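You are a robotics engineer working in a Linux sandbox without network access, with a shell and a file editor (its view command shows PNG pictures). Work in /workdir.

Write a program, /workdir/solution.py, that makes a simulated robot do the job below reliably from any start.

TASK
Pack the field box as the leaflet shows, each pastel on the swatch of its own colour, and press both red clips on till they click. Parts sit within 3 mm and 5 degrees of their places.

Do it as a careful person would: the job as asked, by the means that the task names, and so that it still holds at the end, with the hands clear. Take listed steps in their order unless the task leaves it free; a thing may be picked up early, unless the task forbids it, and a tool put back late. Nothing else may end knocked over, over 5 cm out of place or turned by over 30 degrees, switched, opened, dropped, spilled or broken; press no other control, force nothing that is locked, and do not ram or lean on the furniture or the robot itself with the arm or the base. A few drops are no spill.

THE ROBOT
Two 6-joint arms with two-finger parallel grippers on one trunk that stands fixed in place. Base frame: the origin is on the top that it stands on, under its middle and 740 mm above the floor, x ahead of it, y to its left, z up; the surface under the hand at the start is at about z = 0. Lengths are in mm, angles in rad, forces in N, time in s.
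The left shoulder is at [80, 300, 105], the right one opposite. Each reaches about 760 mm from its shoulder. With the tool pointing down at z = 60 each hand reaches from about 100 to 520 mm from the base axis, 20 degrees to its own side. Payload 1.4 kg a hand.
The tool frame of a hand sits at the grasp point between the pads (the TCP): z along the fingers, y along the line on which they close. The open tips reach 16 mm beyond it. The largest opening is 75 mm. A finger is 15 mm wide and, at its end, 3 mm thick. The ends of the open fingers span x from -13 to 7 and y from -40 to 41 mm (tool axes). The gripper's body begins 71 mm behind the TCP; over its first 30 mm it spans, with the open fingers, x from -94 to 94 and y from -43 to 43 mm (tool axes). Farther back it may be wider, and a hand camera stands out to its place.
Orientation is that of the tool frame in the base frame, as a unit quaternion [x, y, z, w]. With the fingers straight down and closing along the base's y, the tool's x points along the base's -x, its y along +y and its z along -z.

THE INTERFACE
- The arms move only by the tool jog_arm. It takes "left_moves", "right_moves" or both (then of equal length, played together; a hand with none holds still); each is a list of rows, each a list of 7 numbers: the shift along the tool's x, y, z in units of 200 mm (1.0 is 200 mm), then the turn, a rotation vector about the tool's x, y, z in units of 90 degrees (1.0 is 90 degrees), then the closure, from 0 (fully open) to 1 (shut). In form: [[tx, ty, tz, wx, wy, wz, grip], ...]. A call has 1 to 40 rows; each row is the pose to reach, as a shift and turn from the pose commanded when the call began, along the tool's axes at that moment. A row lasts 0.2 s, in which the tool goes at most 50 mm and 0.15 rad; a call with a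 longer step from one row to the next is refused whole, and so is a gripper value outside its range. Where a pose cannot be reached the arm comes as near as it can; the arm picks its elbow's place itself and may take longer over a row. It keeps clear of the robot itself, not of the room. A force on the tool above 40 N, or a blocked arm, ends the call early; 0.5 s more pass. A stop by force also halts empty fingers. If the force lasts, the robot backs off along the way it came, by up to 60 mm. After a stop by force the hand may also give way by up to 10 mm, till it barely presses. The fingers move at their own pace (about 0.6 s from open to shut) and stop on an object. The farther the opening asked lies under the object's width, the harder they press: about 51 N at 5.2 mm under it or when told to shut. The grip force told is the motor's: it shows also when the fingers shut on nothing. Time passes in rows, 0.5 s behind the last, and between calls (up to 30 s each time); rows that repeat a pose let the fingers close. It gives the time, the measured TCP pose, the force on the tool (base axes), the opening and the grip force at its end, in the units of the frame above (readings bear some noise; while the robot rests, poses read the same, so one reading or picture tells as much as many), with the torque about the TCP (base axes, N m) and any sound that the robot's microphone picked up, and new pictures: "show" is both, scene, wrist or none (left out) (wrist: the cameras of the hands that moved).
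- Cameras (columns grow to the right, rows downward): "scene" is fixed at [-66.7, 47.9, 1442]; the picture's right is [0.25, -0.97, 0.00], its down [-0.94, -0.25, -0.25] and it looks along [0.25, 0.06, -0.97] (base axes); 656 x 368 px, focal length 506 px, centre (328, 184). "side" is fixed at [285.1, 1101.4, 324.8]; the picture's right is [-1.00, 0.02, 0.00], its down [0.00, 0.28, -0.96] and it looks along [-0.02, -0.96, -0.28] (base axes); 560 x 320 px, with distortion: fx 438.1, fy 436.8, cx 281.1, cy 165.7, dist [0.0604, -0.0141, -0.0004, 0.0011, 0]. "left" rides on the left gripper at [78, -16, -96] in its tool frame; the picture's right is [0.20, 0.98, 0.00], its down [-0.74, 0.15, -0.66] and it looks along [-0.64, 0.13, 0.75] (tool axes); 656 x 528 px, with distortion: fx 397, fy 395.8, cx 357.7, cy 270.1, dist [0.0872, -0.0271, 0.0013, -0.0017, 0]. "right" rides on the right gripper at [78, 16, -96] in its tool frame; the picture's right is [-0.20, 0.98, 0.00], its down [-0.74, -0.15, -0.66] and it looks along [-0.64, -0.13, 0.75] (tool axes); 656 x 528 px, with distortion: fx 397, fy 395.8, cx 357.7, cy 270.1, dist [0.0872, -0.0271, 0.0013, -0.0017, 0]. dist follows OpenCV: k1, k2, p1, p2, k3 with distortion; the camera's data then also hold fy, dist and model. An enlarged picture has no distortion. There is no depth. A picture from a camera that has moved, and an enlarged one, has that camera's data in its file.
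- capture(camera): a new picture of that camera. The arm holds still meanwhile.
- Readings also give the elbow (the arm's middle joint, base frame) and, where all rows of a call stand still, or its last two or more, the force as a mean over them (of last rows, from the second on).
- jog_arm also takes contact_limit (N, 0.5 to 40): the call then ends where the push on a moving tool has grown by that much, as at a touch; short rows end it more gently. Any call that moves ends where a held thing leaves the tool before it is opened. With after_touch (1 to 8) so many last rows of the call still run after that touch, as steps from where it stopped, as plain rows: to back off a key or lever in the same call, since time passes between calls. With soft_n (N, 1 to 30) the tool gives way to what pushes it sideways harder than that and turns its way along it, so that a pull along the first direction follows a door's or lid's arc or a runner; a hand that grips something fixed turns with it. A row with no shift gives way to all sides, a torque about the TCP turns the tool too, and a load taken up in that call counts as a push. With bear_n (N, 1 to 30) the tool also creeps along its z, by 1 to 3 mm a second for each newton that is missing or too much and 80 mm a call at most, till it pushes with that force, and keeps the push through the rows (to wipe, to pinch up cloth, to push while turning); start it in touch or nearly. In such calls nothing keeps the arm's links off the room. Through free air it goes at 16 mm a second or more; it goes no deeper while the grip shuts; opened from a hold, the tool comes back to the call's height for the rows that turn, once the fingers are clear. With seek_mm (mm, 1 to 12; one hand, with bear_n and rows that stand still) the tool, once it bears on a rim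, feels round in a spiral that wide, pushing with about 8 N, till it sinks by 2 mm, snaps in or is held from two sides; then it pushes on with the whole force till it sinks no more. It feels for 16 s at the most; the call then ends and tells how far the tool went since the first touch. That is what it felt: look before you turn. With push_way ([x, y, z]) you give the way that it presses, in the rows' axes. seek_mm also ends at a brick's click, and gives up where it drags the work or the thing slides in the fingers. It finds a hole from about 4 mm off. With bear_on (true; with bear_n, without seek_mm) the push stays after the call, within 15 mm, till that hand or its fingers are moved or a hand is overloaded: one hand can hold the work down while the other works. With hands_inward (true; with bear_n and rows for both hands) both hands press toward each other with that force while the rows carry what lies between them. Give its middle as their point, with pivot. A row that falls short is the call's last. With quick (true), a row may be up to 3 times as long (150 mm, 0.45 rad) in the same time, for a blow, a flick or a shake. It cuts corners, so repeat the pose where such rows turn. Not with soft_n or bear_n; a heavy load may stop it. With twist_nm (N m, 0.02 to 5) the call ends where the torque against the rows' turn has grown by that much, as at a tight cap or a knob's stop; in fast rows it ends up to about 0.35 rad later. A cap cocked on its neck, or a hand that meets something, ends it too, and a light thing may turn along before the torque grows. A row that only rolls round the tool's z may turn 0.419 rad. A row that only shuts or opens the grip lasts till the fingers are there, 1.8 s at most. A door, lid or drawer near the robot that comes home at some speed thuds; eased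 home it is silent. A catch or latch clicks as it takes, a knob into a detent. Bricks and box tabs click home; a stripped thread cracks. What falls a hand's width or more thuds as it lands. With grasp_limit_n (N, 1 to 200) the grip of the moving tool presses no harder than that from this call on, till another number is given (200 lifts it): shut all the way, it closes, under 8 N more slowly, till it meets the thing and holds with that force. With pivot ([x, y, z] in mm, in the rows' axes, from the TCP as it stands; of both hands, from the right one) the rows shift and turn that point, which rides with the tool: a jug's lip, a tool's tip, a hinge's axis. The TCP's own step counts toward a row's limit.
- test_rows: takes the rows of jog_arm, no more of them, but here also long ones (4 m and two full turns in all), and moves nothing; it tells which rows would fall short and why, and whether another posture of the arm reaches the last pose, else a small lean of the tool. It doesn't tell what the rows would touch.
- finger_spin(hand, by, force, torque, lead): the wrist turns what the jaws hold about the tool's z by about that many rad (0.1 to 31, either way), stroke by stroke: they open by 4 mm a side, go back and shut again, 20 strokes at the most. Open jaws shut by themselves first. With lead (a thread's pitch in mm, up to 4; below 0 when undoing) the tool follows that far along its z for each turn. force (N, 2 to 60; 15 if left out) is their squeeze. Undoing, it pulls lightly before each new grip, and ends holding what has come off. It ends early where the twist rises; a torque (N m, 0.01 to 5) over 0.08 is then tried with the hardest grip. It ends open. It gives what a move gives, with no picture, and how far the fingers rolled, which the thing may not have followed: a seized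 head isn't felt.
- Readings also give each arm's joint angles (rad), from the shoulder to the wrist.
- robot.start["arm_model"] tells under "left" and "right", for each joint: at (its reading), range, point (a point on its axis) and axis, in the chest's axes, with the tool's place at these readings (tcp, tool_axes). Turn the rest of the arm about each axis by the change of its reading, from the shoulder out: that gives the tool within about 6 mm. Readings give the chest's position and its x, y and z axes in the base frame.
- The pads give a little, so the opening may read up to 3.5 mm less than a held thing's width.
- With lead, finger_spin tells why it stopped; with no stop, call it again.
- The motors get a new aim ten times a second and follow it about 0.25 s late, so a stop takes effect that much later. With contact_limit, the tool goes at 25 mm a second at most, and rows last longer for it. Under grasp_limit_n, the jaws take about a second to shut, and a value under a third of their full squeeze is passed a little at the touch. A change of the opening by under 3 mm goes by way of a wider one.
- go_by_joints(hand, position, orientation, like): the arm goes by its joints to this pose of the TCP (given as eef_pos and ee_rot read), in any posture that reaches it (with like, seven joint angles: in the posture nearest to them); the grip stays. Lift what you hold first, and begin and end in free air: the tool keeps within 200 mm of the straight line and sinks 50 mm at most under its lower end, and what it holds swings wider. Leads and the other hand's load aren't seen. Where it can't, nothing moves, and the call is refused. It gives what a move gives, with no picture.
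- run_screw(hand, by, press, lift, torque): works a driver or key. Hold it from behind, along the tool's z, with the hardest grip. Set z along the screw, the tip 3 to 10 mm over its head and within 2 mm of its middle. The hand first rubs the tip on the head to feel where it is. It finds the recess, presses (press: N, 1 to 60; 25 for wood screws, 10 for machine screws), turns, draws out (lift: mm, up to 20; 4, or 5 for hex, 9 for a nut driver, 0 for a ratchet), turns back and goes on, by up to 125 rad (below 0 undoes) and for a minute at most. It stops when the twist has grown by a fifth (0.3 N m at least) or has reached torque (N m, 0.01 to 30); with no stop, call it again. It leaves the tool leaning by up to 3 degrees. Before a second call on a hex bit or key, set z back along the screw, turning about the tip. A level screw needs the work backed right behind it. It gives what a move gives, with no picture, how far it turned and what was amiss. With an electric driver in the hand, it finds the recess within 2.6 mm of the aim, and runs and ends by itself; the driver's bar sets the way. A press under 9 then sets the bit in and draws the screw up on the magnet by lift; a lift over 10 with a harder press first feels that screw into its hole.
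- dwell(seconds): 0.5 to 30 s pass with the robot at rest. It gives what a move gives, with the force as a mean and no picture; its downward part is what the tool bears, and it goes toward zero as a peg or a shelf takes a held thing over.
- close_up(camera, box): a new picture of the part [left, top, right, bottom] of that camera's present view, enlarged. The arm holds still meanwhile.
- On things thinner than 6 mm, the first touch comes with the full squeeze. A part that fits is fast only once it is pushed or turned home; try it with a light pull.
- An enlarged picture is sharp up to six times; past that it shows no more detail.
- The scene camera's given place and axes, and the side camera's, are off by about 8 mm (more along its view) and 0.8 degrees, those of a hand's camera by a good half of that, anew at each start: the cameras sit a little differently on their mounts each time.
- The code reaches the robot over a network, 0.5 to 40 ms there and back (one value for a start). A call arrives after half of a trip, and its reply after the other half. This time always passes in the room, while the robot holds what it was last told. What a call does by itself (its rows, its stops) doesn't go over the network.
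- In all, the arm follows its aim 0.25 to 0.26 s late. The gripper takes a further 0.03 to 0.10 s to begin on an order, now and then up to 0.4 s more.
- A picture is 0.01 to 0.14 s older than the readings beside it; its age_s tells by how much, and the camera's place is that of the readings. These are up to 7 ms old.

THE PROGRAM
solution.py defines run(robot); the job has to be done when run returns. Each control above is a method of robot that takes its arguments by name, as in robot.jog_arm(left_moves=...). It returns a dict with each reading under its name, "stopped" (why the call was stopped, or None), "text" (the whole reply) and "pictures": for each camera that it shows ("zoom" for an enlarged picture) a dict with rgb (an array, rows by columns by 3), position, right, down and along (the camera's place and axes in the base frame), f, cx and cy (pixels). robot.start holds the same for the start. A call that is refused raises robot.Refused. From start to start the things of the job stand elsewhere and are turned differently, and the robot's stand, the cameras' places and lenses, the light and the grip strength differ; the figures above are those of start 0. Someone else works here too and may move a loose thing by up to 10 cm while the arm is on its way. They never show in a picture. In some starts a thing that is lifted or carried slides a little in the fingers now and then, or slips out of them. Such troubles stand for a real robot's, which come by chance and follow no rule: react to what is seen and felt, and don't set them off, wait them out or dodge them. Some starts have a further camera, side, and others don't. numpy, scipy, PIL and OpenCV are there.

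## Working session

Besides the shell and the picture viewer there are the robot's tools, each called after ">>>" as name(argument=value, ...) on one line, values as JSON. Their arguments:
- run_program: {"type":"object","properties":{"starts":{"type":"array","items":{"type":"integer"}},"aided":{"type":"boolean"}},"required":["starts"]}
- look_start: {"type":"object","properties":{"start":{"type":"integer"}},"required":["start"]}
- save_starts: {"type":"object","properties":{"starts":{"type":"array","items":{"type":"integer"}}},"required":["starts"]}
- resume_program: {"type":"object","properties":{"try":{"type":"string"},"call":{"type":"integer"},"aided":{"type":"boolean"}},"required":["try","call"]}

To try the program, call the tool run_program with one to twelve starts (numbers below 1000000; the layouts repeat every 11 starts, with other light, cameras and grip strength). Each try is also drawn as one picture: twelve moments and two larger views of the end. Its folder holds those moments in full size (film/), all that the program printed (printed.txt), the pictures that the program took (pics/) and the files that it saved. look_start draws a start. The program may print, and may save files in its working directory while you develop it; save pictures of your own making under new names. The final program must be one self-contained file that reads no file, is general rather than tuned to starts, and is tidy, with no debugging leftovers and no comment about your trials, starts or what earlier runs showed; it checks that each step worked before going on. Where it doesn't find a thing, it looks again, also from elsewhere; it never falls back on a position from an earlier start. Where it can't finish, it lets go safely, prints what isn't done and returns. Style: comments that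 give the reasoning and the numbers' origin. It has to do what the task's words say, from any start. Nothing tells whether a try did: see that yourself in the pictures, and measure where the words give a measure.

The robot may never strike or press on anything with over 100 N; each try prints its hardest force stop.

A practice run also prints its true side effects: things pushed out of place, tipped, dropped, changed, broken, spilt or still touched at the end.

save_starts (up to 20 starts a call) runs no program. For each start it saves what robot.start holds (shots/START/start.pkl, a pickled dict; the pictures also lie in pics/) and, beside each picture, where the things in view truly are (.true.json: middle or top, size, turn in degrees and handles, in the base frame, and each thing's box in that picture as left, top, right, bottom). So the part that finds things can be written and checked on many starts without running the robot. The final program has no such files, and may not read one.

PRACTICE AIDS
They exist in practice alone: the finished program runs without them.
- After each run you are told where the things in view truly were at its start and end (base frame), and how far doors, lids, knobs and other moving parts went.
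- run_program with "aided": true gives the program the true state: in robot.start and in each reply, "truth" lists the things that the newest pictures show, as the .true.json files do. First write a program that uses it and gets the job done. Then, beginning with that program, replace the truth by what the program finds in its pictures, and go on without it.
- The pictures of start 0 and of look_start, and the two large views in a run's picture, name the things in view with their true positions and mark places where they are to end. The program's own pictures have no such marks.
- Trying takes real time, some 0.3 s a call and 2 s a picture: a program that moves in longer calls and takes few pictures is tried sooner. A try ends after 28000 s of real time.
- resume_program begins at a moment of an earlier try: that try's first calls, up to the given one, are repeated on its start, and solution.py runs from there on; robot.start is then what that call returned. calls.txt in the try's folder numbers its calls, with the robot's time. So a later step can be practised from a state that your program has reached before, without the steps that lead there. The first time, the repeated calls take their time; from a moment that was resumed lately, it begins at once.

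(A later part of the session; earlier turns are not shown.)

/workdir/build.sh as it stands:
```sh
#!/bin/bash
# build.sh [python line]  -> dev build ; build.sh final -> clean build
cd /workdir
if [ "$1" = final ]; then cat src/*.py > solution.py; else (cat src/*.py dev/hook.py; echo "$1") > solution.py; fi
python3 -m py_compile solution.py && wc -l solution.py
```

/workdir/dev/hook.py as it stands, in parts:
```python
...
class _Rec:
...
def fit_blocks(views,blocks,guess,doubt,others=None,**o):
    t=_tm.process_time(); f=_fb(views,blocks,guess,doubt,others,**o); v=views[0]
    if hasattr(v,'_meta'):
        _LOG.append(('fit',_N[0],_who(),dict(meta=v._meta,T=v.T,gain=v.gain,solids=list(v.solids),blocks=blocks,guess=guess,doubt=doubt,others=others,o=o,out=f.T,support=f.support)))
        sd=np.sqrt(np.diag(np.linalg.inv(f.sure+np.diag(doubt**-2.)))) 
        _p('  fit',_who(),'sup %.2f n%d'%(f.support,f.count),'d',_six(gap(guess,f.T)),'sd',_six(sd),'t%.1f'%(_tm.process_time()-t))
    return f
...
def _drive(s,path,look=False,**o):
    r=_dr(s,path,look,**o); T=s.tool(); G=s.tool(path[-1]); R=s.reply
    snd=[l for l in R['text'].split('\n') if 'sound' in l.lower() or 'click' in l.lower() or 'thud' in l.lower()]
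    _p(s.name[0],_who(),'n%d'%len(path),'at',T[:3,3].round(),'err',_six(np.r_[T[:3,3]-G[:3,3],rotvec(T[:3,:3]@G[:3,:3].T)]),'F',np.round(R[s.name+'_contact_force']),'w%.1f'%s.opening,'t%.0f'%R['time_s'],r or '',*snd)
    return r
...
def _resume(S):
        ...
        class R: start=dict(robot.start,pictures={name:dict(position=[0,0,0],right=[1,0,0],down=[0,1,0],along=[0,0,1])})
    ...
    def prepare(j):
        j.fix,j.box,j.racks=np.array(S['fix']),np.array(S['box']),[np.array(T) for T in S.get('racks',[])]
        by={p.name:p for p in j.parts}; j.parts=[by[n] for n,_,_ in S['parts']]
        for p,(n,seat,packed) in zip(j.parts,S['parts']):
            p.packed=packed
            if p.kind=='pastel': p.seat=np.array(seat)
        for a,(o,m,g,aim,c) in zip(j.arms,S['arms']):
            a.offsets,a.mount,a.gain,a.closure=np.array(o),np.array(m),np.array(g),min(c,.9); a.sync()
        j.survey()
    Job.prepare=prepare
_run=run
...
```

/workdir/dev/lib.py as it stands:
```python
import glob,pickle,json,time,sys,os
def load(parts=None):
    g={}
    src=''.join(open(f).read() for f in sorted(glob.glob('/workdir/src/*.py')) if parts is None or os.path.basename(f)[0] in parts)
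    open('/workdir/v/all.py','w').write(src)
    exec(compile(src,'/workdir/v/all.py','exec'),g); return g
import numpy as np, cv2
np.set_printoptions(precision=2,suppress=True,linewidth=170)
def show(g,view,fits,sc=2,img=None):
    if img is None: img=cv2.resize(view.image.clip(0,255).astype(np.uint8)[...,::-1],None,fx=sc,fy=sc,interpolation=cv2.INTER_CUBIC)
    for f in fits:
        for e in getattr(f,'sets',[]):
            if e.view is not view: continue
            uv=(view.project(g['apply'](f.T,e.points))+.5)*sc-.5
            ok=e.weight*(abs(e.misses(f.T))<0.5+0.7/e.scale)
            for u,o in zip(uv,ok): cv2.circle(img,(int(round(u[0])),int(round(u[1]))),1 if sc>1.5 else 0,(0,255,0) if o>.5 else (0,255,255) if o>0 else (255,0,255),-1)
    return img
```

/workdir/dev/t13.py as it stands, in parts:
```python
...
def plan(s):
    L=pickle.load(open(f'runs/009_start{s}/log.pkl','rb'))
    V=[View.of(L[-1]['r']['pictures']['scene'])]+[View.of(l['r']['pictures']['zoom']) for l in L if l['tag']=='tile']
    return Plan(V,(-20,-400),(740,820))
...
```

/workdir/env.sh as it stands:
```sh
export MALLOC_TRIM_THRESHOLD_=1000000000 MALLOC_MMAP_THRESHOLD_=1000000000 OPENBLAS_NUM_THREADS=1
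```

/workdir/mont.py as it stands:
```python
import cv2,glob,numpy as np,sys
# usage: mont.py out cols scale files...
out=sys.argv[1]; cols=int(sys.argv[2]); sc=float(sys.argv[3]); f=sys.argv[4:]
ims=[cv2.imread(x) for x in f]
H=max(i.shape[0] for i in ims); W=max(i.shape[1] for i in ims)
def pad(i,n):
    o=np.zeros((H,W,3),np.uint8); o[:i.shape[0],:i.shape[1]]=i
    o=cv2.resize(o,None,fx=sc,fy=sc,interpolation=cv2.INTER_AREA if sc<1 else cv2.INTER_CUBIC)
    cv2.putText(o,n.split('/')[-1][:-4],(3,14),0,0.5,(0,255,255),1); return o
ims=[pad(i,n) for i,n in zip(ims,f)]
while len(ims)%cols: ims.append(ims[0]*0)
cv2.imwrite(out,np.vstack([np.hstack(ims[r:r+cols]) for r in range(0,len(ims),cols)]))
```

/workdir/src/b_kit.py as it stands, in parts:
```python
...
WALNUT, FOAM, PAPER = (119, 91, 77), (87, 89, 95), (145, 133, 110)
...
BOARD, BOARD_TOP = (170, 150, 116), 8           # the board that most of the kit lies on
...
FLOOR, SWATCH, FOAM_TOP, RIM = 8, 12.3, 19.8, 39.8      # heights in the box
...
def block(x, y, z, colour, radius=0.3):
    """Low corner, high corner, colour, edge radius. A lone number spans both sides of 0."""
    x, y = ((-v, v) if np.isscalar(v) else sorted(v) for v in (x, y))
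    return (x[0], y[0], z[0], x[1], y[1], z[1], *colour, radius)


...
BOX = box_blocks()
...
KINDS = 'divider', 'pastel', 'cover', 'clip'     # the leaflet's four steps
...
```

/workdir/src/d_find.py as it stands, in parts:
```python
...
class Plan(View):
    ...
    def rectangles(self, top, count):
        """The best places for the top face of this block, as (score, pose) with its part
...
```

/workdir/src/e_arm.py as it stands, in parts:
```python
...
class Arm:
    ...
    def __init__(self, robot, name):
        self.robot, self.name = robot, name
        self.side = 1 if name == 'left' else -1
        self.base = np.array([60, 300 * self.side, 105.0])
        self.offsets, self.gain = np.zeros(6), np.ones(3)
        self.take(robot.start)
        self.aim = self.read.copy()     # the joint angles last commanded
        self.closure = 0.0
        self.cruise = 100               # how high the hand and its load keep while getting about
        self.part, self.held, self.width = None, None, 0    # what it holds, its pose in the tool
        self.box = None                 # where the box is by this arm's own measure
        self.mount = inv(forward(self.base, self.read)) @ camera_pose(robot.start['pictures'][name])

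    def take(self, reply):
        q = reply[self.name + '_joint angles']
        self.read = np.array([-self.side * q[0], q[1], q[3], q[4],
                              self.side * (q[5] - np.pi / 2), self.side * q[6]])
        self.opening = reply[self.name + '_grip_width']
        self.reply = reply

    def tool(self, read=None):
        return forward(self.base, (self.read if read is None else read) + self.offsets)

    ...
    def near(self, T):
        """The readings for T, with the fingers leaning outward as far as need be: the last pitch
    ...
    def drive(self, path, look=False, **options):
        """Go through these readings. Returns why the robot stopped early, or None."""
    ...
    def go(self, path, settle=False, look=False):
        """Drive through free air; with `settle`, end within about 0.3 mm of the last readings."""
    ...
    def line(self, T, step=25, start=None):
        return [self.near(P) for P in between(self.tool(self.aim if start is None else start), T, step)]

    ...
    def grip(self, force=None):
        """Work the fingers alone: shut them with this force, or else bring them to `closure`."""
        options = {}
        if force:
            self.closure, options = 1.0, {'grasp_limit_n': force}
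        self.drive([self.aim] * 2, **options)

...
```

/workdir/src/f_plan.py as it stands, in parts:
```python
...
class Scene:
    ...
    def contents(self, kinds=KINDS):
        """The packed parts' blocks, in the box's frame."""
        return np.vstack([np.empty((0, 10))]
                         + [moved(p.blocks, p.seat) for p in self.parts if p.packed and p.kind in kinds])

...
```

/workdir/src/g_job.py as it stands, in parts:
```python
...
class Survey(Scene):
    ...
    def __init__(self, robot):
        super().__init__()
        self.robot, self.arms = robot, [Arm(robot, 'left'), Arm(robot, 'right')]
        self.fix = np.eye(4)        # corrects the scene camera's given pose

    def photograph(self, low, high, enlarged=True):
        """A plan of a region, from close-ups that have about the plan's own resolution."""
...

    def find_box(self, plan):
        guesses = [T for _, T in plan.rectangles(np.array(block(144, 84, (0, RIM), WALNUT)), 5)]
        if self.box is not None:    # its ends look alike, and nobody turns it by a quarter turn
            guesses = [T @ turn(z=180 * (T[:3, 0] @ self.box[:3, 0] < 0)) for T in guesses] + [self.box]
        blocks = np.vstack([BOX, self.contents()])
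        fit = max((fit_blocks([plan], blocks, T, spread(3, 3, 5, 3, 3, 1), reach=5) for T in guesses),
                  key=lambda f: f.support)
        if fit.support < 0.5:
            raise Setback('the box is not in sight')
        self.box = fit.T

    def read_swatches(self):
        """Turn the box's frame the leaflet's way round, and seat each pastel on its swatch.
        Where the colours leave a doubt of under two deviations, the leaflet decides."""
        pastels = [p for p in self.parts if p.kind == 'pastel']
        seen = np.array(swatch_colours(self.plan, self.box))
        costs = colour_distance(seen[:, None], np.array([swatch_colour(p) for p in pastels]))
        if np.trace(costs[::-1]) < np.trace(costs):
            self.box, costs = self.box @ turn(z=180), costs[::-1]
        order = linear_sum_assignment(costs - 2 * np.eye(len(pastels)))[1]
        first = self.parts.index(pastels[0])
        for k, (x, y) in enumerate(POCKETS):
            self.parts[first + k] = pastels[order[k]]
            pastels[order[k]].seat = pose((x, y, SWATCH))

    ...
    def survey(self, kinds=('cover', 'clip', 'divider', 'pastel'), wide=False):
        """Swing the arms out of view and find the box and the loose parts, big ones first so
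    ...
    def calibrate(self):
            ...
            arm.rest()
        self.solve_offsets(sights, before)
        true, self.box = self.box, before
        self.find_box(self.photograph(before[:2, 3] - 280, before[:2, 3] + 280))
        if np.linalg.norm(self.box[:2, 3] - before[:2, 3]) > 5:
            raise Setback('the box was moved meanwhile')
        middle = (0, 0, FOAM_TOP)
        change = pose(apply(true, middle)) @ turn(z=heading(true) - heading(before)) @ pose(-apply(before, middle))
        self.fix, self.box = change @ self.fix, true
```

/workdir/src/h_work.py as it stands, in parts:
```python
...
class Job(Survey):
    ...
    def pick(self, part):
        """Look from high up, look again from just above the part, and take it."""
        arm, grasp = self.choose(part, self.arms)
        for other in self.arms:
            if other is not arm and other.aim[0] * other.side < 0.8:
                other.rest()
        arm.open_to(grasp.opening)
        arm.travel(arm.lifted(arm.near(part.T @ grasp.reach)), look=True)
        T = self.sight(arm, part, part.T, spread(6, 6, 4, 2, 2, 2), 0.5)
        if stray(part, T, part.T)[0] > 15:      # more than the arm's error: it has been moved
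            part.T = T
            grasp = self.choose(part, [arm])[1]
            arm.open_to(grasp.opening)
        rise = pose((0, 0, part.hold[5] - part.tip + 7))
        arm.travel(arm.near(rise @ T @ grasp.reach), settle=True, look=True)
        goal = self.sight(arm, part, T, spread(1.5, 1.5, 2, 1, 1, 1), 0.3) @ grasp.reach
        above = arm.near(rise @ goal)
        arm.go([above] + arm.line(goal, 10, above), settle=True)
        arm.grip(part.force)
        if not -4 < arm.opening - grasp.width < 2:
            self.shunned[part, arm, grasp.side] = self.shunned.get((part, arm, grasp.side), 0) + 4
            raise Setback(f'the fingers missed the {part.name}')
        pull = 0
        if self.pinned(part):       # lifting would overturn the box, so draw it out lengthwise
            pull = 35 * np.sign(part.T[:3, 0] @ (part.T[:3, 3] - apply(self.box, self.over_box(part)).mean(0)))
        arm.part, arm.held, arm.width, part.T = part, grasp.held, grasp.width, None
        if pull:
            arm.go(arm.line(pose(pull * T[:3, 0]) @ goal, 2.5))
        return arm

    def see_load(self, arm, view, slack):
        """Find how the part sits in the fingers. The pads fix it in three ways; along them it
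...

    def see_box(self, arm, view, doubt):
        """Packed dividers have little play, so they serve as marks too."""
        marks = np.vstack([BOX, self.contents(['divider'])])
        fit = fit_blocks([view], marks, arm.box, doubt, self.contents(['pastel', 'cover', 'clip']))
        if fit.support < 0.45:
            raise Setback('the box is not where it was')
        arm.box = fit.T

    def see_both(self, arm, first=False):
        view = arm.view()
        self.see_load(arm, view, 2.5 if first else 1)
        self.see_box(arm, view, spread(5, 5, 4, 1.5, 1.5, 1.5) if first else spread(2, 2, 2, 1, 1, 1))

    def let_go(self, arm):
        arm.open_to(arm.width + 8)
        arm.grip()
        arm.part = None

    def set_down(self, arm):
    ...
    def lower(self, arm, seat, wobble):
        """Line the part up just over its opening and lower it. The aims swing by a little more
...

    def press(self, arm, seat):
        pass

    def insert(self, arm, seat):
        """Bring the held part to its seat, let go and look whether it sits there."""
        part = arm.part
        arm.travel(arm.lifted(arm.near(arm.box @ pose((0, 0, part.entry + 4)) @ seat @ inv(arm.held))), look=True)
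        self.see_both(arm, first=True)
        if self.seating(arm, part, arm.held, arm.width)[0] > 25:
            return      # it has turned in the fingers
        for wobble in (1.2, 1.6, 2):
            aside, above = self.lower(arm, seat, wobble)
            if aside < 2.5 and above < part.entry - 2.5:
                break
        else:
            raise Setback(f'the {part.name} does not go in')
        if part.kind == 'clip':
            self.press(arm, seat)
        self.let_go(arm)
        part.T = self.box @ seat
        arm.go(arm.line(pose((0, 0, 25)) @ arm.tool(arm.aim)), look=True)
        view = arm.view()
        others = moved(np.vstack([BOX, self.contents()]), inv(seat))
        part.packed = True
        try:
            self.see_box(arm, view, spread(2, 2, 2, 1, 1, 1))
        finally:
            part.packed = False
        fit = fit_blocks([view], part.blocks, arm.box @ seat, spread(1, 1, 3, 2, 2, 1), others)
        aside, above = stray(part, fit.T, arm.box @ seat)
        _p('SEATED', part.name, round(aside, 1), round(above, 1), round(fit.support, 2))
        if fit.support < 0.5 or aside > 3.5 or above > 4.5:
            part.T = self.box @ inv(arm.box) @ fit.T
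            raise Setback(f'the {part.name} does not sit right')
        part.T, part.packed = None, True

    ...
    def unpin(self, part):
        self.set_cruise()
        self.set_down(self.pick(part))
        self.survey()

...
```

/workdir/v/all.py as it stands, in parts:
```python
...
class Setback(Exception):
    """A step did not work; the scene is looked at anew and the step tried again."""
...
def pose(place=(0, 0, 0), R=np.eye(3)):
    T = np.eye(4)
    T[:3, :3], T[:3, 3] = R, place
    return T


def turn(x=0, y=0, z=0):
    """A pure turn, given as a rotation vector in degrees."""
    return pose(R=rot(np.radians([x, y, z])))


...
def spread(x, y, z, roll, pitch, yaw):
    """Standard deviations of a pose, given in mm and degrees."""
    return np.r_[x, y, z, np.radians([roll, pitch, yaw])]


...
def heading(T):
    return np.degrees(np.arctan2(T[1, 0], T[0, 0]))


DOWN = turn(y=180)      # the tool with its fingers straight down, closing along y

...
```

```bash
cd /workdir && . ./env.sh && python3 - <<'EOF'
import pickle
L=pickle.load(open('runs/014_start0/log.pkl','rb'))
for l in L:
    if l[0]=='call' and 'heard' in l[4]: print(l[1],repr(l[4]['heard']),[x for x in l[4]['text'].split('\n') if 'heard' in x])
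EOF
grep -E "^\[(4[6-9]|50)\]" runs/014_start0/trace.txt | cut -c1-140; python3 dev/rf.py 014_start0 13,14,17,20,48,50,57,81,88 1 >/dev/null
```

```text
51 'snap' ['heard: snap']
81 'snap' ['heard: snap']
[46] l grip<pick n2 at [355. 616.  44.] err (0.1 -0.1 0.1 | 0.0 -0.1 0.0) F [1. 2. 2.] w49.3 t753 
[47] l insert<pack n18 at [295. 245. 128.] err (0.9 -0.6 -1.2 | -0.2 0.2 -0.0) F [ 1. -0.  1.] w49.3 t758 
[47]   fit see_load<see_both sup 0.93 n205 d (0.3 -1.6 -0.3 | 0.2 -0.2 -0.4) sd (0.4 0.3 0.3 | 0.5 0.4 0.3) t0.0
[47]   fit see_box<see_both sup 0.97 n313 d (0.3 -2.2 0.0 | 0.1 1.0 0.1) sd (0.1 0.1 0.2 | 0.2 0.1 0.1) t0.2
[48] l lower<insert n11 at [290. 245.  89.] err (-0.7 -0.5 -1.4 | 0.1 0.2 0.1) F [-1.  0. -0.] w49.3 t760 
[48]   fit see_load<see_both sup 0.92 n205 d (-0.0 0.1 -0.1 | 0.1 0.1 0.0) sd (0.4 0.3 0.3 | 0.5 0.4 0.3) t0.0
[48]   fit see_box<see_both sup 0.95 n163 d (-1.1 -0.1 0.2 | -0.1 -0.4 0.1) sd (0.5 0.2 0.3 | 0.2 0.3 0.1) t0.2
[49] l lower<insert n9 at [291. 246.  91.] err (0.4 -0.9 0.7 | 0.0 -0.1 -0.2) F [0. 0. 0.] w49.3 t763 
[49]   fit see_load<see_both sup 0.92 n204 d (0.1 0.0 -0.0 | -0.0 0.0 0.0) sd (0.4 0.3 0.3 | 0.5 0.4 0.3) t0.0
[49]   fit see_box<see_both sup 0.97 n165 d (0.3 0.2 0.2 | 0.1 -0.0 -0.1) sd (0.4 0.2 0.3 | 0.2 0.2 0.1) t0.2
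[50] l lower<insert n12 at [291. 246.  72.] err (0.0 -1.0 2.3 | -0.4 -0.1 0.0) F [-0.  0.  1.] w49.3 t766 
[50]   fit see_load<see_both sup 0.89 n205 d (-0.0 0.1 -0.1 | 0.2 0.1 0.0) sd (0.4 0.3 0.3 | 0.5 0.4 0.3) t0.0
[50]   fit see_box<see_both sup 0.97 n147 d (0.4 -0.1 -0.4 | -0.3 0.2 0.0) sd (0.4 0.2 0.3 | 0.3 0.3 0.2) t0.2
```

View /workdir/v/r.png

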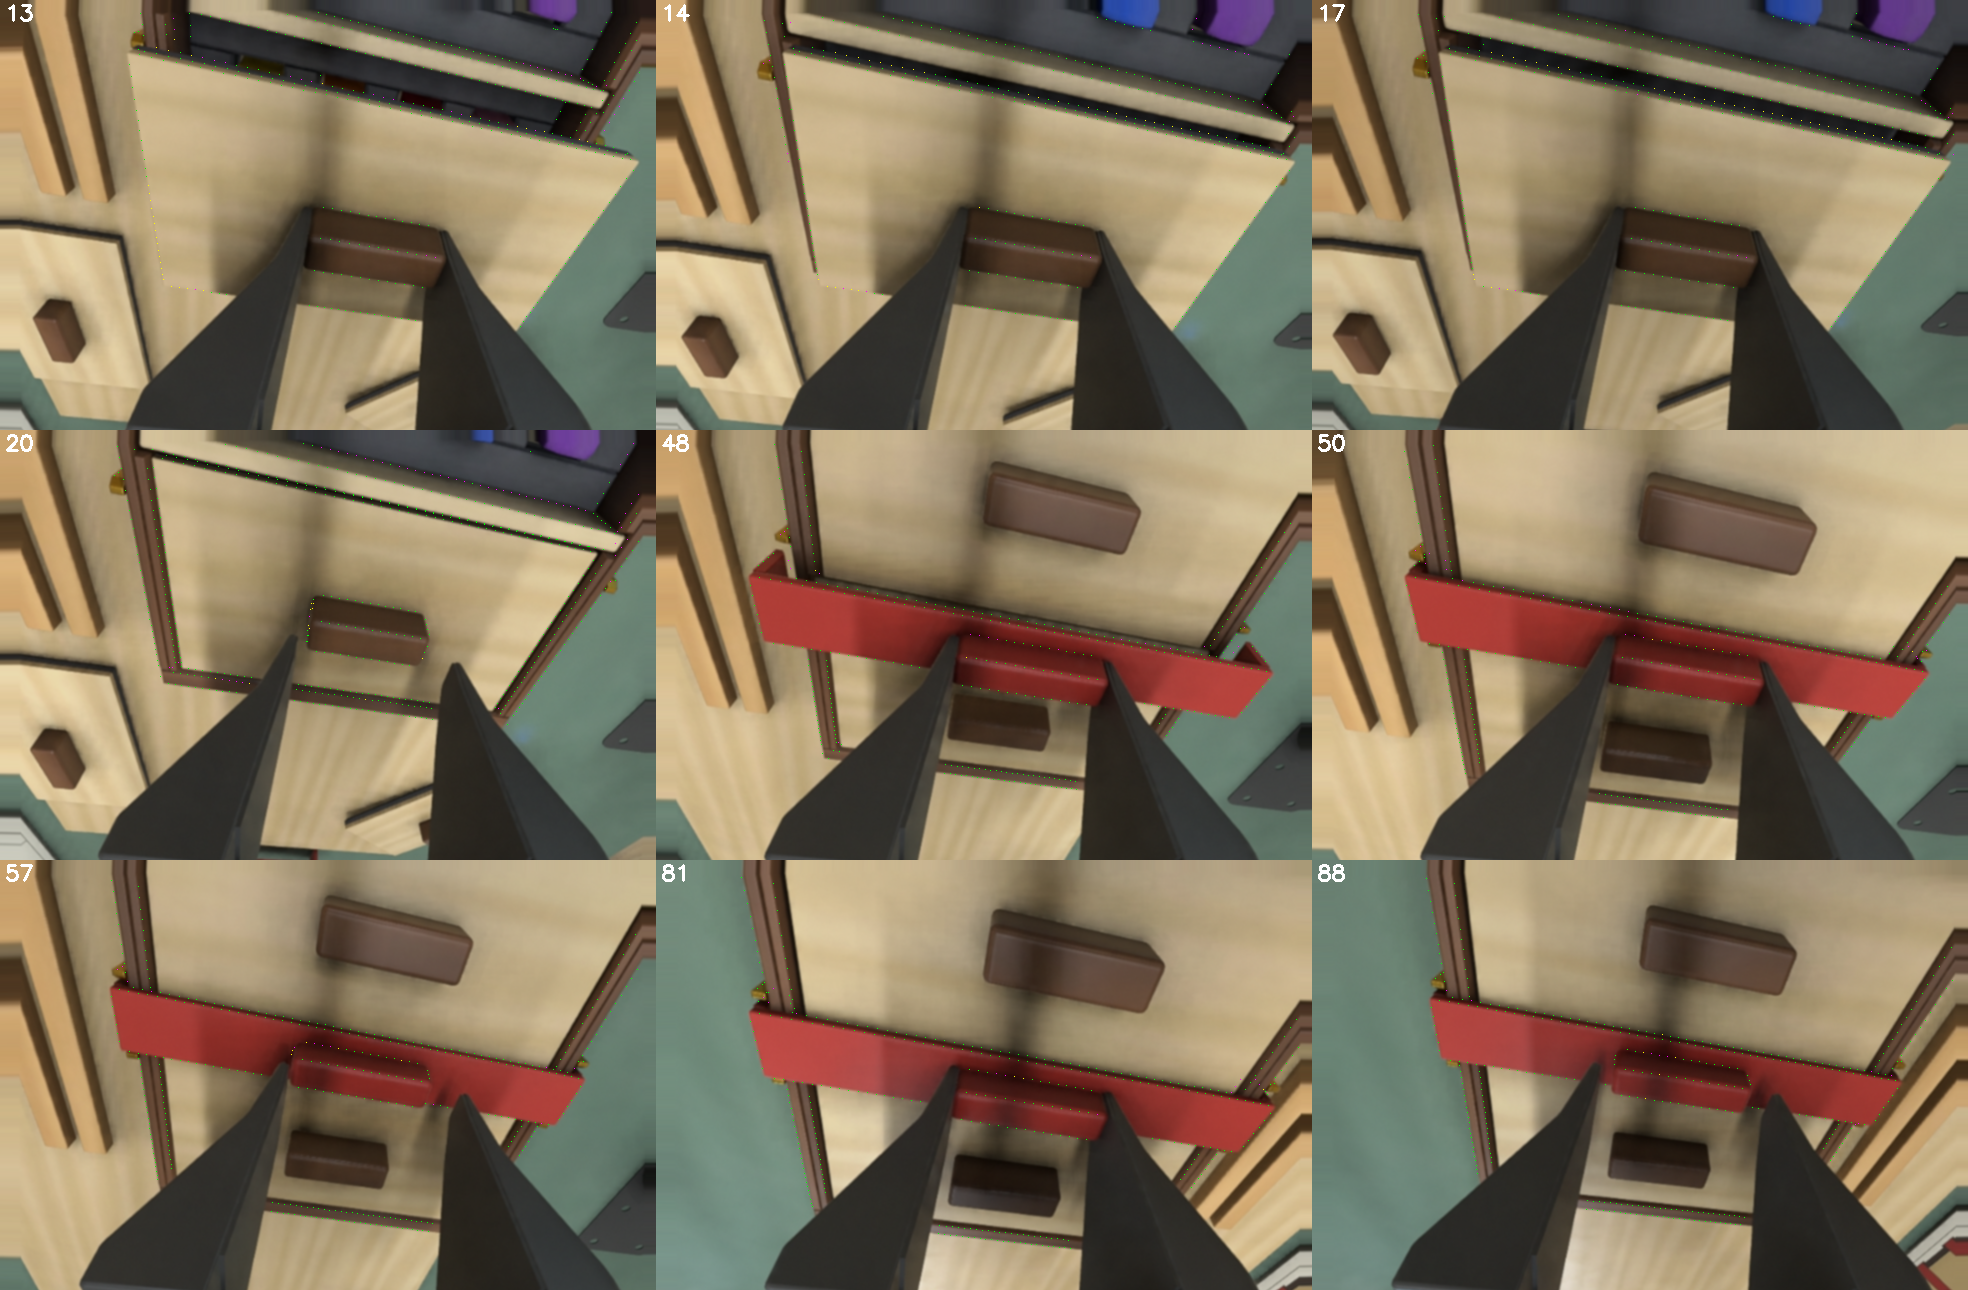

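```bash
cd /workdir && . ./env.sh && cat > dev/t28.py <<'EOF'
from rf import *
L=pickle.load(open(glob.glob('runs/'+sys.argv[1]+'*')[0]+'/log.pkl','rb'))
f=lambda T:'%s tilt %s yaw %.1f'%(T[:3,3].round(1),np.degrees(T[:2,2]).round(1),np.degrees(np.arctan2(T[1,0],T[0,0])))
k=0
for l in L:
    if l[0]=='survey': print(l[1],'SURVEY',f(l[2]['box']))
    if l[0]=='fit' and 'see_box' in l[2]:
        k+=1
        if k%int(sys.argv[2])==0: print(l[1],l[3]['meta']['_file'][4],f(l[3]['out']),'%.2f'%l[3]['support'])
EOF
python3 dev/t28.py 014 1; python3 dev/t28.py 012 5 | head -22
```

```text
7 SURVEY [290.5 199.7  10. ] tilt [0.3 1.1] yaw -90.1
13 l [289.6 200.4   6.8] tilt [-0.1 -2.3] yaw -90.5 0.90
14 l [288.5 202.    5.1] tilt [ 0.5 -3.7] yaw -90.3 0.86
15 l [289.1 202.2   4.1] tilt [ 1.3 -4. ] yaw -90.1 0.87
16 l [290.2 202.9   4.2] tilt [ 2.3 -3.9] yaw -89.7 0.88
17 l [289.4 202.4   4.5] tilt [ 2.3 -4.5] yaw -90.0 0.92
18 l [291.2 203.2   2.2] tilt [ 3.  -3.2] yaw -89.5 0.83
20 l [289.8 200.2   6.6] tilt [ 0.7 -0.8] yaw -90.2 0.83
27 l [289.8 199.2   8.6] tilt [ 0.7 -0.1] yaw -90.4 0.86
28 l [290.3 199.5   8.4] tilt [ 0.8 -0.1] yaw -90.2 0.82
29 l [290.1 199.9   7.8] tilt [ 0.5 -0.2] yaw -90.2 0.84
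31 l [290.2 199.7   8.2] tilt [ 0.6 -0.1] yaw -90.3 0.88
36 l [293.  199.8   9.1] tilt [ 0.4 -0.1] yaw -90.5 0.88
37 l [292.7 200.5   9.1] tilt [ 0.4 -0.2] yaw -90.2 0.99
38 l [293.3 200.    9.5] tilt [ 0.3 -0.1] yaw -90.4 0.99
39 l [292.7 199.2   7.7] tilt [0.7 0.6] yaw -90.5 0.99
41 l [292.5 199.5   7.9] tilt [0.6 0.8] yaw -90.4 0.99
47 l [290.3 199.2   8. ] tilt [ 0.5 -0.2] yaw -90.3 0.97
48 l [290.3 200.3   8.2] tilt [0.6 0.2] yaw -90.2 0.95
49 l [290.5 200.    8.4] tilt [0.5 0.2] yaw -90.3 0.97
50 l [290.4 199.7   8. ] tilt [ 0.7 -0. ] yaw -90.2 0.97
57 l [290.4 199.6   8.4] tilt [0.6 0.1] yaw -90.3 0.98
78 l [292.7 200.    8. ] tilt [0.2 0.5] yaw -90.0 0.97
79 l [291.9 199.2   8.2] tilt [0.3 0.4] yaw -90.1 0.97
80 l [292.  199.2   8.6] tilt [0.2 0.4] yaw -90.2 0.98
81 l [292.4 199.4   8.3] tilt [0.2 0.5] yaw -90.0 0.99
88 l [291.9 199.    8.3] tilt [0.4 0.6] yaw -90.1 0.99
11 SURVEY [316.5 186.2  16.9] tilt [-0.2  0.7] yaw -90.8
35 SURVEY [291.3 199.9   9.6] tilt [-0.1  0.5] yaw -90.0
53 l [290.4 200.3   9.7] tilt [0.3 0.2] yaw -90.1 0.83
79 l [291.4 199.7   8. ] tilt [-0.   0.3] yaw -90.0 0.82
110 l [290.1 199.8   7.6] tilt [ 0.9 -0.3] yaw -89.9 0.77
122 l [288.8 201.3   9.5] tilt [0.2 0.4] yaw -90.2 0.89
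134 l [291.6 198.2   8. ] tilt [-0.3  0.5] yaw -90.2 0.76
157 l [292.2 200.5   8.8] tilt [0.3 0.5] yaw -90.0 0.84
168 l [291.9 199.5   8.5] tilt [0.4 0.3] yaw -90.2 0.76
181 l [291.7 198.3   8. ] tilt [0.  0.4] yaw -89.8 0.82
196 l [291.9 200.2   9.6] tilt [ 0.3 -0.1] yaw -89.9 0.84
207 l [293.1 198.3   7.6] tilt [0.4 0.6] yaw -90.4 0.75
220 SURVEY [290.2 199.7  10.1] tilt [0.5 0.9] yaw -90.0
227 l [288.6 199.    8.1] tilt [-0.3  1.6] yaw -91.6 0.75
238 l [289.9 200.2   9.1] tilt [-0.2  0.2] yaw -90.2 0.86
245 l [290.2 200.3   8.9] tilt [0. 0.] yaw -90.0 0.77
256 l [287.4 200.1  10.5] tilt [-1.6 -0.2] yaw -89.6 0.92
267 SURVEY [292.2 202.2   2.9] tilt [ 0.7 -1.7] yaw -89.5
274 l [295.7 203.7   4.3] tilt [ 1.5 -0.9] yaw -89.0 0.82
306 l [289.9 200.7   9.8] tilt [0.5 0. ] yaw -90.0 0.95
```

```bash
cd /workdir && . ./env.sh && cat > dev/ed.py <<'EOF'
def sub(f,a,b):
    f=[x for x in __import__('glob').glob('/workdir/src/%s*.py'%f)][0] if len(f)==1 else f
    s=open(f).read(); assert s.count(a)==1,(f,s.count(a),a); open(f,'w').write(s.replace(a,b))
def span(f,a,b,new):
    f=[x for x in __import__('glob').glob('/workdir/src/%s*.py'%f)][0] if len(f)==1 else f
    s=open(f).read(); i=s.index(a); j=s.index(b,i) if b else len(s); open(f,'w').write(s[:i]+new+s[j:])
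EOF
PYTHONPATH=dev python3 - <<'EOF'
from ed import *
sub('a','''DOWN = turn''','''def levelled(T, like):
    """T's place and heading, with the height and tilt of another pose."""
    return pose((*(T - like)[:2, 3], 0)) @ like @ turn(z=heading(T) - heading(like))


DOWN = turn''')
span('g','    def find_box(self','    def read_swatches','''    def find_box(self, plan):
        """From straight above the box's height and tilt hardly show, so where it has not been
        moved they stay as a hand has measured them."""
        blocks = np.vstack([BOX, self.contents()])
        guesses = [T for _, T in plan.rectangles(np.array(block(144, 84, (0, RIM), WALNUT)), 5)]
        if self.box is not None:    # its ends look alike, and nobody turns it by a quarter turn
            guesses = [T @ turn(z=180 * (T[:3, 0] @ self.box[:3, 0] < 0)) for T in guesses]
        fit = max((fit_blocks([plan], blocks, T, spread(3, 3, 4, 2, 2, 1), reach=5) for T in guesses),
                  key=lambda f: f.support)
        same = self.box is not None and fit_blocks([plan], blocks, self.box, spread(3, 3, 0.2, 0.1, 0.1, 1))
        if same and same.support > max(fit.support - 0.1, 0.5):
            self.box = same.T
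        elif fit.support > 0.5:
            self.box, self.level_known = fit.T, False
        else:
            raise Setback('the box is not in sight')

''')
sub('g',"        self.fix = np.eye(4)        # corrects the scene camera's given pose\n","        self.fix = np.eye(4)        # corrects the scene camera's given pose\n        self.level_known = False    # whether a hand has measured the box's height and tilt\n")
sub('g',"self.fix, self.box = change @ self.fix, true","self.fix, self.box, self.level_known = change @ self.fix, true, True")
span('h','    def see_box(self','    def let_go','''    def see_box(self, arm, view, doubt):
        """Packed dividers have little play, so they serve as marks too. A cover in the hand
        leaves too little in view to tell the box's tilt, which is why that is kept."""
        marks, others = np.vstack([BOX, self.contents(['divider'])]), self.contents(KINDS[1:])
        level = (2, 0.2, 0.2) if self.level_known else (5, 2.5, 2.5)
        fit = fit_blocks([view], marks, levelled(arm.box, self.box), spread(doubt, doubt, *level, doubt / 3), others)
        if fit.support < 0.45:
            raise Setback('the box is not where it was')
        arm.box = fit.T
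        if not self.level_known and fit.count > 300 and fit.support > 0.7:
            self.box, self.level_known = levelled(self.box, fit.T), True

    def see_both(self, arm, first=False):
        view = arm.view()
        self.see_load(arm, view, 2.5 if first else 1)
        self.see_box(arm, view, 5 if first else 2)

''')
span('h','    def press(self','    def insert','''    def press(self, arm):
        """The arm gives 0.75 N for each mm that its aim lies too deep: 9, 15 and 22 N here."""
        rest = arm.tool(arm.aim)
        for depth in (12, 20, 30):
            arm.drive(arm.line(pose(-depth * arm.box[:3, 2]) @ rest, 3) + [arm.near(pose(-depth * arm.box[:3, 2]) @ rest)] * 2)
            if arm.clicked:
                break
        arm.go(arm.line(rest, 8))
        if not arm.clicked:
            raise Setback(f'{arm.part.name} does not click')

''')
sub('h','''            if aside < 2.5 and above < part.entry - 2.5:''','''            if arm.clicked or (aside < 2.5 and above < part.entry - 2.5):''')
sub('h',"self.press(arm, seat)","self.press(arm)")
sub('h',"self.see_box(arm, view, spread(2, 2, 2, 1, 1, 1))","self.see_box(arm, view, 2)")
sub('h',"if fit.support < 0.5 or aside > 3.5 or above > 4.5:","if not arm.clicked and (fit.support < 0.5 or aside > 3.5 or above > 4.5):")
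sub('h',"        arm.grip(part.force)\n","        arm.grip(part.force)\n        arm.clicked = False\n")
sub('h','''        self.set_down(self.pick(part))
        self.survey()''','''        arm = self.pick(part)
        self.box, self.level_known = levelled(self.box, pose((0, 0, BOARD_TOP))), False
        self.set_down(arm)
        self.survey()''')
sub('e',"        self.reply = reply\n","        self.reply = reply\n        self.clicked |= any(sound in str(reply.get('heard')) for sound in ('snap', 'click'))\n")
sub('e',"        self.take(robot.start)\n","        self.clicked = False            # whether a click was heard since it last took a part\n        self.take(robot.start)\n")
sub('dev/hook.py',"""    snd=[l for l in R['text'].split('\\n') if 'sound' in l.lower() or 'click' in l.lower() or 'thud' in l.lower()]""","""    snd=['HEARD '+str(R['heard'])] if 'heard' in R else []""")
sub('dev/hook.py',"        j.survey()\n","        j.level_known=True; j.survey()\n")
EOF
./build.sh ""
```

```text
1666 solution.py
```

>>> run_program(starts=[1,2,3,4])

```text
start 1: the program ran to its end; ended at 711 s after 279 calls; force stops 2, the hardest at 42 N; side effects: none; picture: runs/015_start1/film.png
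truly, at the start (base frame, mm): field box middle [297.0, 200.0, 28.0], turned -90.0 degrees; chunky pastel middle [116.0, 53.0, 9.0], turned 161.0 degrees; chunky pastel middle [655.0, -69.0, 9.0], turned -120.0 degrees; chunky pastel middle [313.0, -8.0, 17.0], turned -93.0 degrees; chunky pastel middle [494.0, 24.0, 17.0], turned 133.0 degrees; chunky pastel middle [475.0, 120.0, 17.0], turned 69.0 degrees; chunky pastel middle [369.0, 22.0, 17.0], turned -6.0 degrees; chunky pastel middle [168.0, -40.0, 9.0], turned -97.0 degrees; chunky pastel middle [177.0, 167.0, 9.0], turned 105.0 degrees; chunky pastel middle [266.0, -1.0, 17.0], turned 64.0 degrees; chunky pastel middle [239.0, -77.0, 17.0], turned -81.0 degrees; chunky pastel middle [576.0, -61.0, 9.0], turned -17.0 degrees; chunky pastel middle [194.0, -145.0, 16.0], turned -146.0 degrees; foam-lined cover middle [177.0, 455.0, 20.0], turned -131.0 degrees; foam-lined cover middle [355.0, 450.0, 22.0], turned 0.0 degrees; foam-lined cover middle [463.0, 450.0, 22.0], turned 0.0 degrees
truly, at the end (base frame, mm): field box middle [297.0, 200.0, 28.0], turned -90.0 degrees; chunky pastel middle [346.0, 291.0, 29.0], turned 90.0 degrees; chunky pastel middle [655.0, -69.0, 9.0], turned -120.0 degrees; chunky pastel middle [280.0, 291.0, 29.0], turned -91.0 degrees; chunky pastel middle [248.0, 290.0, 33.0], turned 89.0 degrees; chunky pastel middle [345.0, 199.0, 29.0], turned 90.0 degrees; chunky pastel middle [313.0, 199.0, 29.0], turned -91.0 degrees; chunky pastel middle [280.0, 199.0, 29.0], turned -91.0 degrees; chunky pastel middle [248.0, 200.0, 29.0], turned 90.0 degrees; chunky pastel middle [346.0, 107.0, 29.0], turned 89.0 degrees; chunky pastel middle [313.0, 107.0, 29.0], turned -91.0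 degrees; chunky pastel middle [280.0, 107.0, 29.0], turned -91.0 degrees; chunky pastel middle [248.0, 109.0, 29.0], turned 88.0 degrees; foam-lined cover middle [177.0, 455.0, 20.0], turned -131.0 degrees; foam-lined cover middle [355.0, 450.0, 22.0], turned 0.0 degrees; foam-lined cover middle [463.0, 450.0, 22.0], turned 0.0 degrees
trying anew: no arm gets at the orange pastel
trying anew: no arm gets at the orange pastel
while recovering: the right arm was stopped: stopped in row 15 (right hand): the force on the tool passed its limit at 42 N (the readings are from after the stop); the commanded pose is now the measured one
trying anew: no arm gets at the orange pastel
while recovering: the right arm was stopped: stopped in row 6 (right hand): the arm was blocked (forearm on something outside); the commanded pose is now the measured one
trying anew: the right arm fell short of its aim
trying anew: the brown pastel is not where it was
while recovering: the right arm was stopped: stopped in row 15 (right hand): the arm was blocked (forearm on something outside); the commanded pose is now the measured one
trying anew: the brown pastel is not in sight
while recovering: the right arm was stopped: stopped in row 6 (right hand): the arm was blocked (forearm on something outside); the commanded pose is now the measured one
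trying anew: no arm gets at the orange pastel
trying anew: no arm gets at the orange pastel
while recovering: the right arm was stopped: stopped in row 14 (right hand): the force on the tool passed its limit at 40 N (the readings are from after the stop); the commanded pose is now the measured one
trying anew: no arm gets at the orange pastel
while recovering: the right arm was stopped: stopped in row 6 (right hand): the arm was blocked (forearm on something outside); the commanded pose is now the measured one
trying anew: the right arm fell short of its aim
trying anew: the brown pastel is not in the fingers as it should be
while recovering: the right arm was stopped: stopped in row 15 (right hand): the arm was blocked (hand on something outside); the commanded pose is now the measured one
not done: ['orange pastel', 'cover 1', 'cover 2', 'cover 3', 'clip 1', 'clip 2']
calls 279 real 814 cpu 130

start 2: the program ran to its end; ended at 904 s after 385 calls; force stops 0; side effects: none; picture: runs/015_start2/film.png
truly, at the start (base frame, mm): field box middle [239.0, 104.0, 33.0], turned 176.0 degrees; chunky pastel middle [400.0, 111.0, 17.0], turned -94.0 degrees; chunky pastel middle [457.0, -8.0, 17.0], turned -90.0 degrees; chunky pastel middle [553.0, -50.0, 9.0], turned -180.0 degrees; chunky pastel middle [179.0, -132.0, 9.0], turned 79.0 degrees; chunky pastel middle [491.0, 199.0, 17.0], turned -57.0 degrees; chunky pastel middle [330.0, -9.0, 17.0], turned 80.0 degrees; chunky pastel middle [500.0, 36.0, 17.0], turned 105.0 degrees; chunky pastel middle [488.0, -176.0, 17.0], turned 143.0 degrees; chunky pastel middle [256.0, -13.0, 17.0], turned 48.0 degrees; chunky pastel middle [377.0, -72.0, 17.0], turned -169.0 degrees; chunky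 pastel middle [288.0, -95.0, 17.0], turned -67.0 degrees; chunky pastel middle [473.0, -102.0, 17.0], turned -150.0 degrees; foam-lined cover middle [332.0, 281.0, 22.0], turned 90.0 degrees; foam-lined cover middle [355.0, 450.0, 22.0], turned 0.0 degrees; foam-lined cover middle [463.0, 450.0, 22.0], turned 0.0 degrees
truly, at the end (base frame, mm): field box middle [238.0, 104.0, 33.0], turned 175.0 degrees; chunky pastel middle [400.0, 111.0, 17.0], turned -94.0 degrees; chunky pastel middle [329.0, 81.0, 41.0], turned 176.0 degrees; chunky pastel middle [331.0, 114.0, 43.0], turned 175.0 degrees; chunky pastel middle [333.0, 146.0, 39.0], turned 175.0 degrees; chunky pastel middle [234.0, 55.0, 35.0], turned -4.0 degrees; chunky pastel middle [330.0, -9.0, 17.0], turned 80.0 degrees; chunky pastel middle [239.0, 121.0, 33.0], turned 175.0 degrees; chunky pastel middle [242.0, 154.0, 32.0], turned 175.0 degrees; chunky pastel middle [142.0, 62.0, 27.0], turned 174.0 degrees; chunky pastel middle [146.0, 95.0, 27.0], turned 175.0 degrees; chunky pastel middle [149.0, 128.0, 25.0], turned 175.0 degrees; chunky pastel middle [151.0, 160.0, 24.0], turned 176.0 degrees; foam-lined cover middle [332.0, 281.0, 22.0], turned 90.0 degrees; foam-lined cover middle [355.0, 450.0, 22.0], turned 0.0 degrees; foam-lined cover middle [463.0, 450.0, 22.0], turned 0.0 degrees
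ped in row 16 (right hand): the arm was blocked (forearm on something outside); the commanded pose is now the measured one
trying anew: the yellow pastel is not in sight
while recovering: the right arm was stopped: stopped in row 6 (right hand): the arm was blocked (forearm on something outside); the commanded pose is now the measured one
trying anew: the right arm fell short of its aim
trying anew: the teal pastel is not in sight
trying anew: the teal pastel is not in sight
while recovering: the right arm was stopped: stopped in row 17 (right hand): the arm was blocked (forearm on something outside); the commanded pose is now the measured one
trying anew: the teal pastel is not in sight
while recovering: the right arm was stopped: stopped in row 6 (right hand): the arm was blocked (forearm on something outside); the commanded pose is now the measured one
trying anew: the right arm fell short of its aim
trying anew: the red pastel is not in sight
trying anew: the red pastel is not in sight
while recovering: the right arm was stopped: stopped in row 17 (right hand): the arm was blocked (forearm on something outside); the commanded pose is now the measured one
trying anew: the red pastel is not in sight
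while recovering: the right arm was stopped: stopped in row 6 (right hand): the arm was blocked (forearm on something outside); the commanded pose is now the measured one
trying anew: the yellow pastel is not where it was
trying anew: the yellow pastel is not where it was
while recovering: the right arm was stopped: stopped in row 17 (right hand): the arm was blocked (forearm on something outside); the commanded pose is now the measured one
trying anew: the yellow pastel is not in sight
while recovering: the right arm was stopped: stopped in row 6 (right hand): the arm was blocked (forearm on something outside); the commanded pose is now the measured one
trying anew: the teal pastel is not in sight
trying anew: the teal pastel is not in sight
while recovering: the right arm was stopped: stopped in row 17 (right hand): the arm was blocked (forearm on something outside); the commanded pose is now the measured one
trying anew: the teal pastel is not in sight
while recovering: the right arm was stopped: stopped in row 6 (right hand): the arm was blocked (forearm on something outside); the commanded pose is now the measured one
not done: ['red pastel', 'yellow pastel', 'teal pastel', 'cover 1', 'cover 2', 'cover 3', 'clip 1', 'clip 2']
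calls 385 real 1050 cpu 177

start 3: the program ran to its end; ended at 1095 s after 412 calls; force stops 5, the hardest at 44 N; side effects: none; picture: runs/015_start3/film.png
truly, at the start (base frame, mm): field box middle [297.0, 200.0, 28.0], turned -90.0 degrees; chunky pastel middle [350.0, -90.0, 17.0], turned 35.0 degrees; chunky pastel middle [177.0, 10.0, 8.0], turned 88.0 degrees; chunky pastel middle [93.0, 147.0, 9.0], turned -78.0 degrees; chunky pastel middle [435.0, -156.0, 17.0], turned -3.0 degrees; chunky pastel middle [348.0, 19.0, 17.0], turned 150.0 degrees; chunky pastel middle [442.0, -100.0, 17.0], turned -100.0 degrees; chunky pastel middle [481.0, 84.0, 17.0], turned -148.0 degrees; chunky pastel middle [319.0, -142.0, 17.0], turned 1.0 degrees; chunky pastel middle [510.0, -28.0, 17.0], turned -96.0 degrees; chunky pastel middle [148.0, 163.0, 9.0], turned 77.0 degrees; chunky pastel middle [451.0, -8.0, 17.0], turned 94.0 degrees; chunky pastel middle [183.0, -86.0, 14.0], turned -154.0 degrees; foam-lined cover middle [176.0, 476.0, 20.0], turned 13.0 degrees; foam-lined cover middle [355.0, 450.0, 22.0], turned 0.0 degrees; foam-lined cover middle [463.0, 450.0, 22.0], turned 0.0 degrees
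truly, at the end (base frame, mm): field box middle [297.0, 200.0, 28.0], turned -90.0 degrees; chunky pastel middle [347.0, 291.0, 29.0], turned 89.0 degrees; chunky pastel middle [313.0, 291.0, 28.0], turned 90.0 degrees; chunky pastel middle [281.0, 292.0, 29.0], turned -91.0 degrees; chunky pastel middle [248.0, 292.0, 29.0], turned -91.0 degrees; chunky pastel middle [347.0, 199.0, 29.0], turned 89.0 degrees; chunky pastel middle [445.0, -101.0, 17.0], turned -100.0 degrees; chunky pastel middle [280.0, 199.0, 29.0], turned 90.0 degrees; chunky pastel middle [248.0, 200.0, 29.0], turned -90.0 degrees; chunky pastel middle [347.0, 107.0, 29.0], turned 89.0 degrees; chunky pastel middle [314.0, 108.0, 29.0], turned 91.0 degrees; chunky pastel middle [280.0, 107.0, 29.0], turned 90.0 degrees; chunky pastel middle [246.0, 108.0, 29.0], turned -90.0 degrees; foam-lined cover middle [175.0, 476.0, 20.0], turned 13.0 degrees; foam-lined cover middle [355.0, 450.0, 22.0], turned 0.0 degrees; foam-lined cover middle [463.0, 450.0, 22.0], turned 0.0 degrees
trying anew: the fingers missed the divider 2
trying anew: the fingers missed the divider 2
while recovering: the right arm was stopped: stopped in row 15 (right hand): the force on the tool passed its limit at 44 N (the readings are from after the stop); the commanded pose is now the measured one
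trying anew: the left arm fell short of its aim
while recovering: the right arm was stopped: stopped in row 6 (right hand): the arm was blocked (forearm on something outside); the commanded pose is now the measured one
trying anew: the right arm fell short of its aim
trying anew: the fingers missed the teal pastel
trying anew: the teal pastel is not where it was
while recovering: the right arm was stopped: stopped in row 16 (right hand): the force on the tool passed its limit at 40 N (the readings are from after the stop); the commanded pose is now the measured one
trying anew: the teal pastel is not in sight
while recovering: the right arm was stopped: stopped in row 6 (right hand): the arm was blocked (forearm on something outside); the commanded pose is now the measured one
trying anew: the left arm fell short of its aim
trying anew: the brown pastel is not in the fingers as it should be
while recovering: the right arm was stopped: stopped in row 16 (right hand): the force on the tool passed its limit at 40 N (the readings are from after the stop); the commanded pose is now the measured one
trying anew: the right arm fell short of its aim
trying anew: the white pastel does not go in
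while recovering: the right arm was stopped: stopped in row 15 (right hand): the force on the tool passed its limit at 42 N (the readings are from after the stop); the commanded pose is now the measured one
trying anew: the left arm fell short of its aim
trying anew: the teal pastel is not where it was
while recovering: the right arm was stopped: stopped in row 16 (right hand): the force on the tool passed its limit at 40 N (the readings are from after the stop); the commanded pose is now the measured one
trying anew: the teal pastel is not in sight
while recovering: the right arm was stopped: stopped in row 6 (right hand): the arm was blocked (forearm on something outside); the commanded pose is now the measured one
not done: ['teal pastel', 'cover 1', 'cover 2', 'cover 3', 'clip 1', 'clip 2']
calls 412 real 1357 cpu 168

start 4: the program ran to its end; ended at 1022 s after 363 calls; force stops 1, the hardest at 40 N; side effects: none; picture: runs/015_start4/film.png
truly, at the start (base frame, mm): field box middle [297.0, 200.0, 28.0], turned -90.0 degrees; chunky pastel middle [240.0, -107.0, 17.0], turned -164.0 degrees; chunky pastel middle [409.0, 252.0, 17.0], turned -92.0 degrees; chunky pastel middle [114.0, 131.0, 9.0], turned -18.0 degrees; chunky pastel middle [150.0, -80.0, 9.0], turned -65.0 degrees; chunky pastel middle [332.0, -85.0, 17.0], turned -157.0 degrees; chunky pastel middle [603.0, -93.0, 9.0], turned 68.0 degrees; chunky pastel middle [457.0, -1.0, 17.0], turned -25.0 degrees; chunky pastel middle [69.0, -139.0, 9.0], turned -128.0 degrees; chunky pastel middle [248.0, 24.0, 17.0], turned -159.0 degrees; chunky pastel middle [87.0, 51.0, 9.0], turned 150.0 degrees; chunky pastel middle [491.0, 257.0, 17.0], turned 154.0 degrees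; chunky pastel middle [450.0, -220.0, 13.0], turned -135.0 degrees; foam-lined cover middle [247.0, 450.0, 22.0], turned 0.0 degrees; foam-lined cover middle [355.0, 450.0, 22.0], turned 0.0 degrees; foam-lined cover middle [463.0, 450.0, 22.0], turned 0.0 degrees
truly, at the end (base frame, mm): field box middle [296.0, 200.0, 28.0], turned -90.0 degrees; chunky pastel middle [346.0, 291.0, 29.0], turned -90.0 degrees; chunky pastel middle [247.0, 291.0, 29.0], turned -90.0 degrees; chunky pastel middle [347.0, 199.0, 29.0], turned -91.0 degrees; chunky pastel middle [314.0, 199.0, 29.0], turned 90.0 degrees; chunky pastel middle [280.0, 200.0, 29.0], turned -90.0 degrees; chunky pastel middle [248.0, 200.0, 29.0], turned 90.0 degrees; chunky pastel middle [346.0, 107.0, 29.0], turned -90.0 degrees; chunky pastel middle [312.0, 108.0, 29.0], turned 90.0 degrees; chunky pastel middle [279.0, 107.0, 29.0], turned 90.0 degrees; chunky pastel middle [248.0, 108.0, 29.0], turned -91.0 degrees; foam-lined cover middle [298.0, 201.0, 51.0], turned 90.0 degrees; foam-lined cover middle [296.0, 292.0, 51.0], turned 90.0 degrees; foam-lined cover middle [297.0, 108.0, 51.0], turned -90.0 degrees; divider middle [296.0, 246.0, 32.0], turned 90.0 degrees; divider middle [296.0, 154.0, 32.0], turned 90.0 degrees
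trying anew: the teal pastel is not where it was
trying anew: the teal pastel is not where it was
while recovering: the right arm was stopped: stopped in row 13 (right hand): the arm was blocked (forearm on something outside); the commanded pose is now the measured one
trying anew: the teal pastel is not in sight
while recovering: the right arm was stopped: stopped in row 6 (right hand): the arm was blocked (forearm on something outside); the commanded pose is now the measured one
trying anew: the right arm fell short of its aim
trying anew: the black pastel is not where it was
while recovering: the right arm was stopped: stopped in row 7 (right hand): the force on the tool passed its limit at 40 N (the readings are from after the stop); the commanded pose is now the measured one
trying anew: the black pastel is not in sight
while recovering: the right arm was stopped: stopped in row 6 (right hand): the arm was blocked (hand on something outside); the commanded pose is now the measured one
trying anew: the right arm fell short of its aim
not done: []
calls 363 real 1222 cpu 133
```

```bash
cd /workdir && . ./env.sh && grep -m3 "stopped" runs/015_start1/trace.txt | cut -c1-130; python3 mont.py v/m.png 3 1 runs/015_start{1,2,3,4}/pics/000_scene.png runs/015_start1/pics/000_side.png runs/015_start3/pics/000_side.png; ls runs/015_start1/film
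```

```text
[90] r rest<survey n18 at [  23. -602.  187.] err (172.7 -87.8 17.8 | -15.2 -19.0 37.0) F [ 3.  3. -2.] w72.0 t256 stopped in row 
[90] SETBACK the right arm was stopped: stopped in row 15 (right hand): the force on the tool passed its limit at 42 N (the readin
[95] r rest<survey n9 at [  23. -607.  188.] err (172.1 -92.1 18.2 | -15.8 -18.6 36.1) F [ 3.  1. -2.] w75.0 t262 stopped in row 6
00_0s.png
01_39s.png
02_70s.png
03_105s.png
04_140s.png
05_201s.png
06_239s.png
07_337s.png
08_426s.png
09_563s.png
10_634s.png
11_711s.png
```

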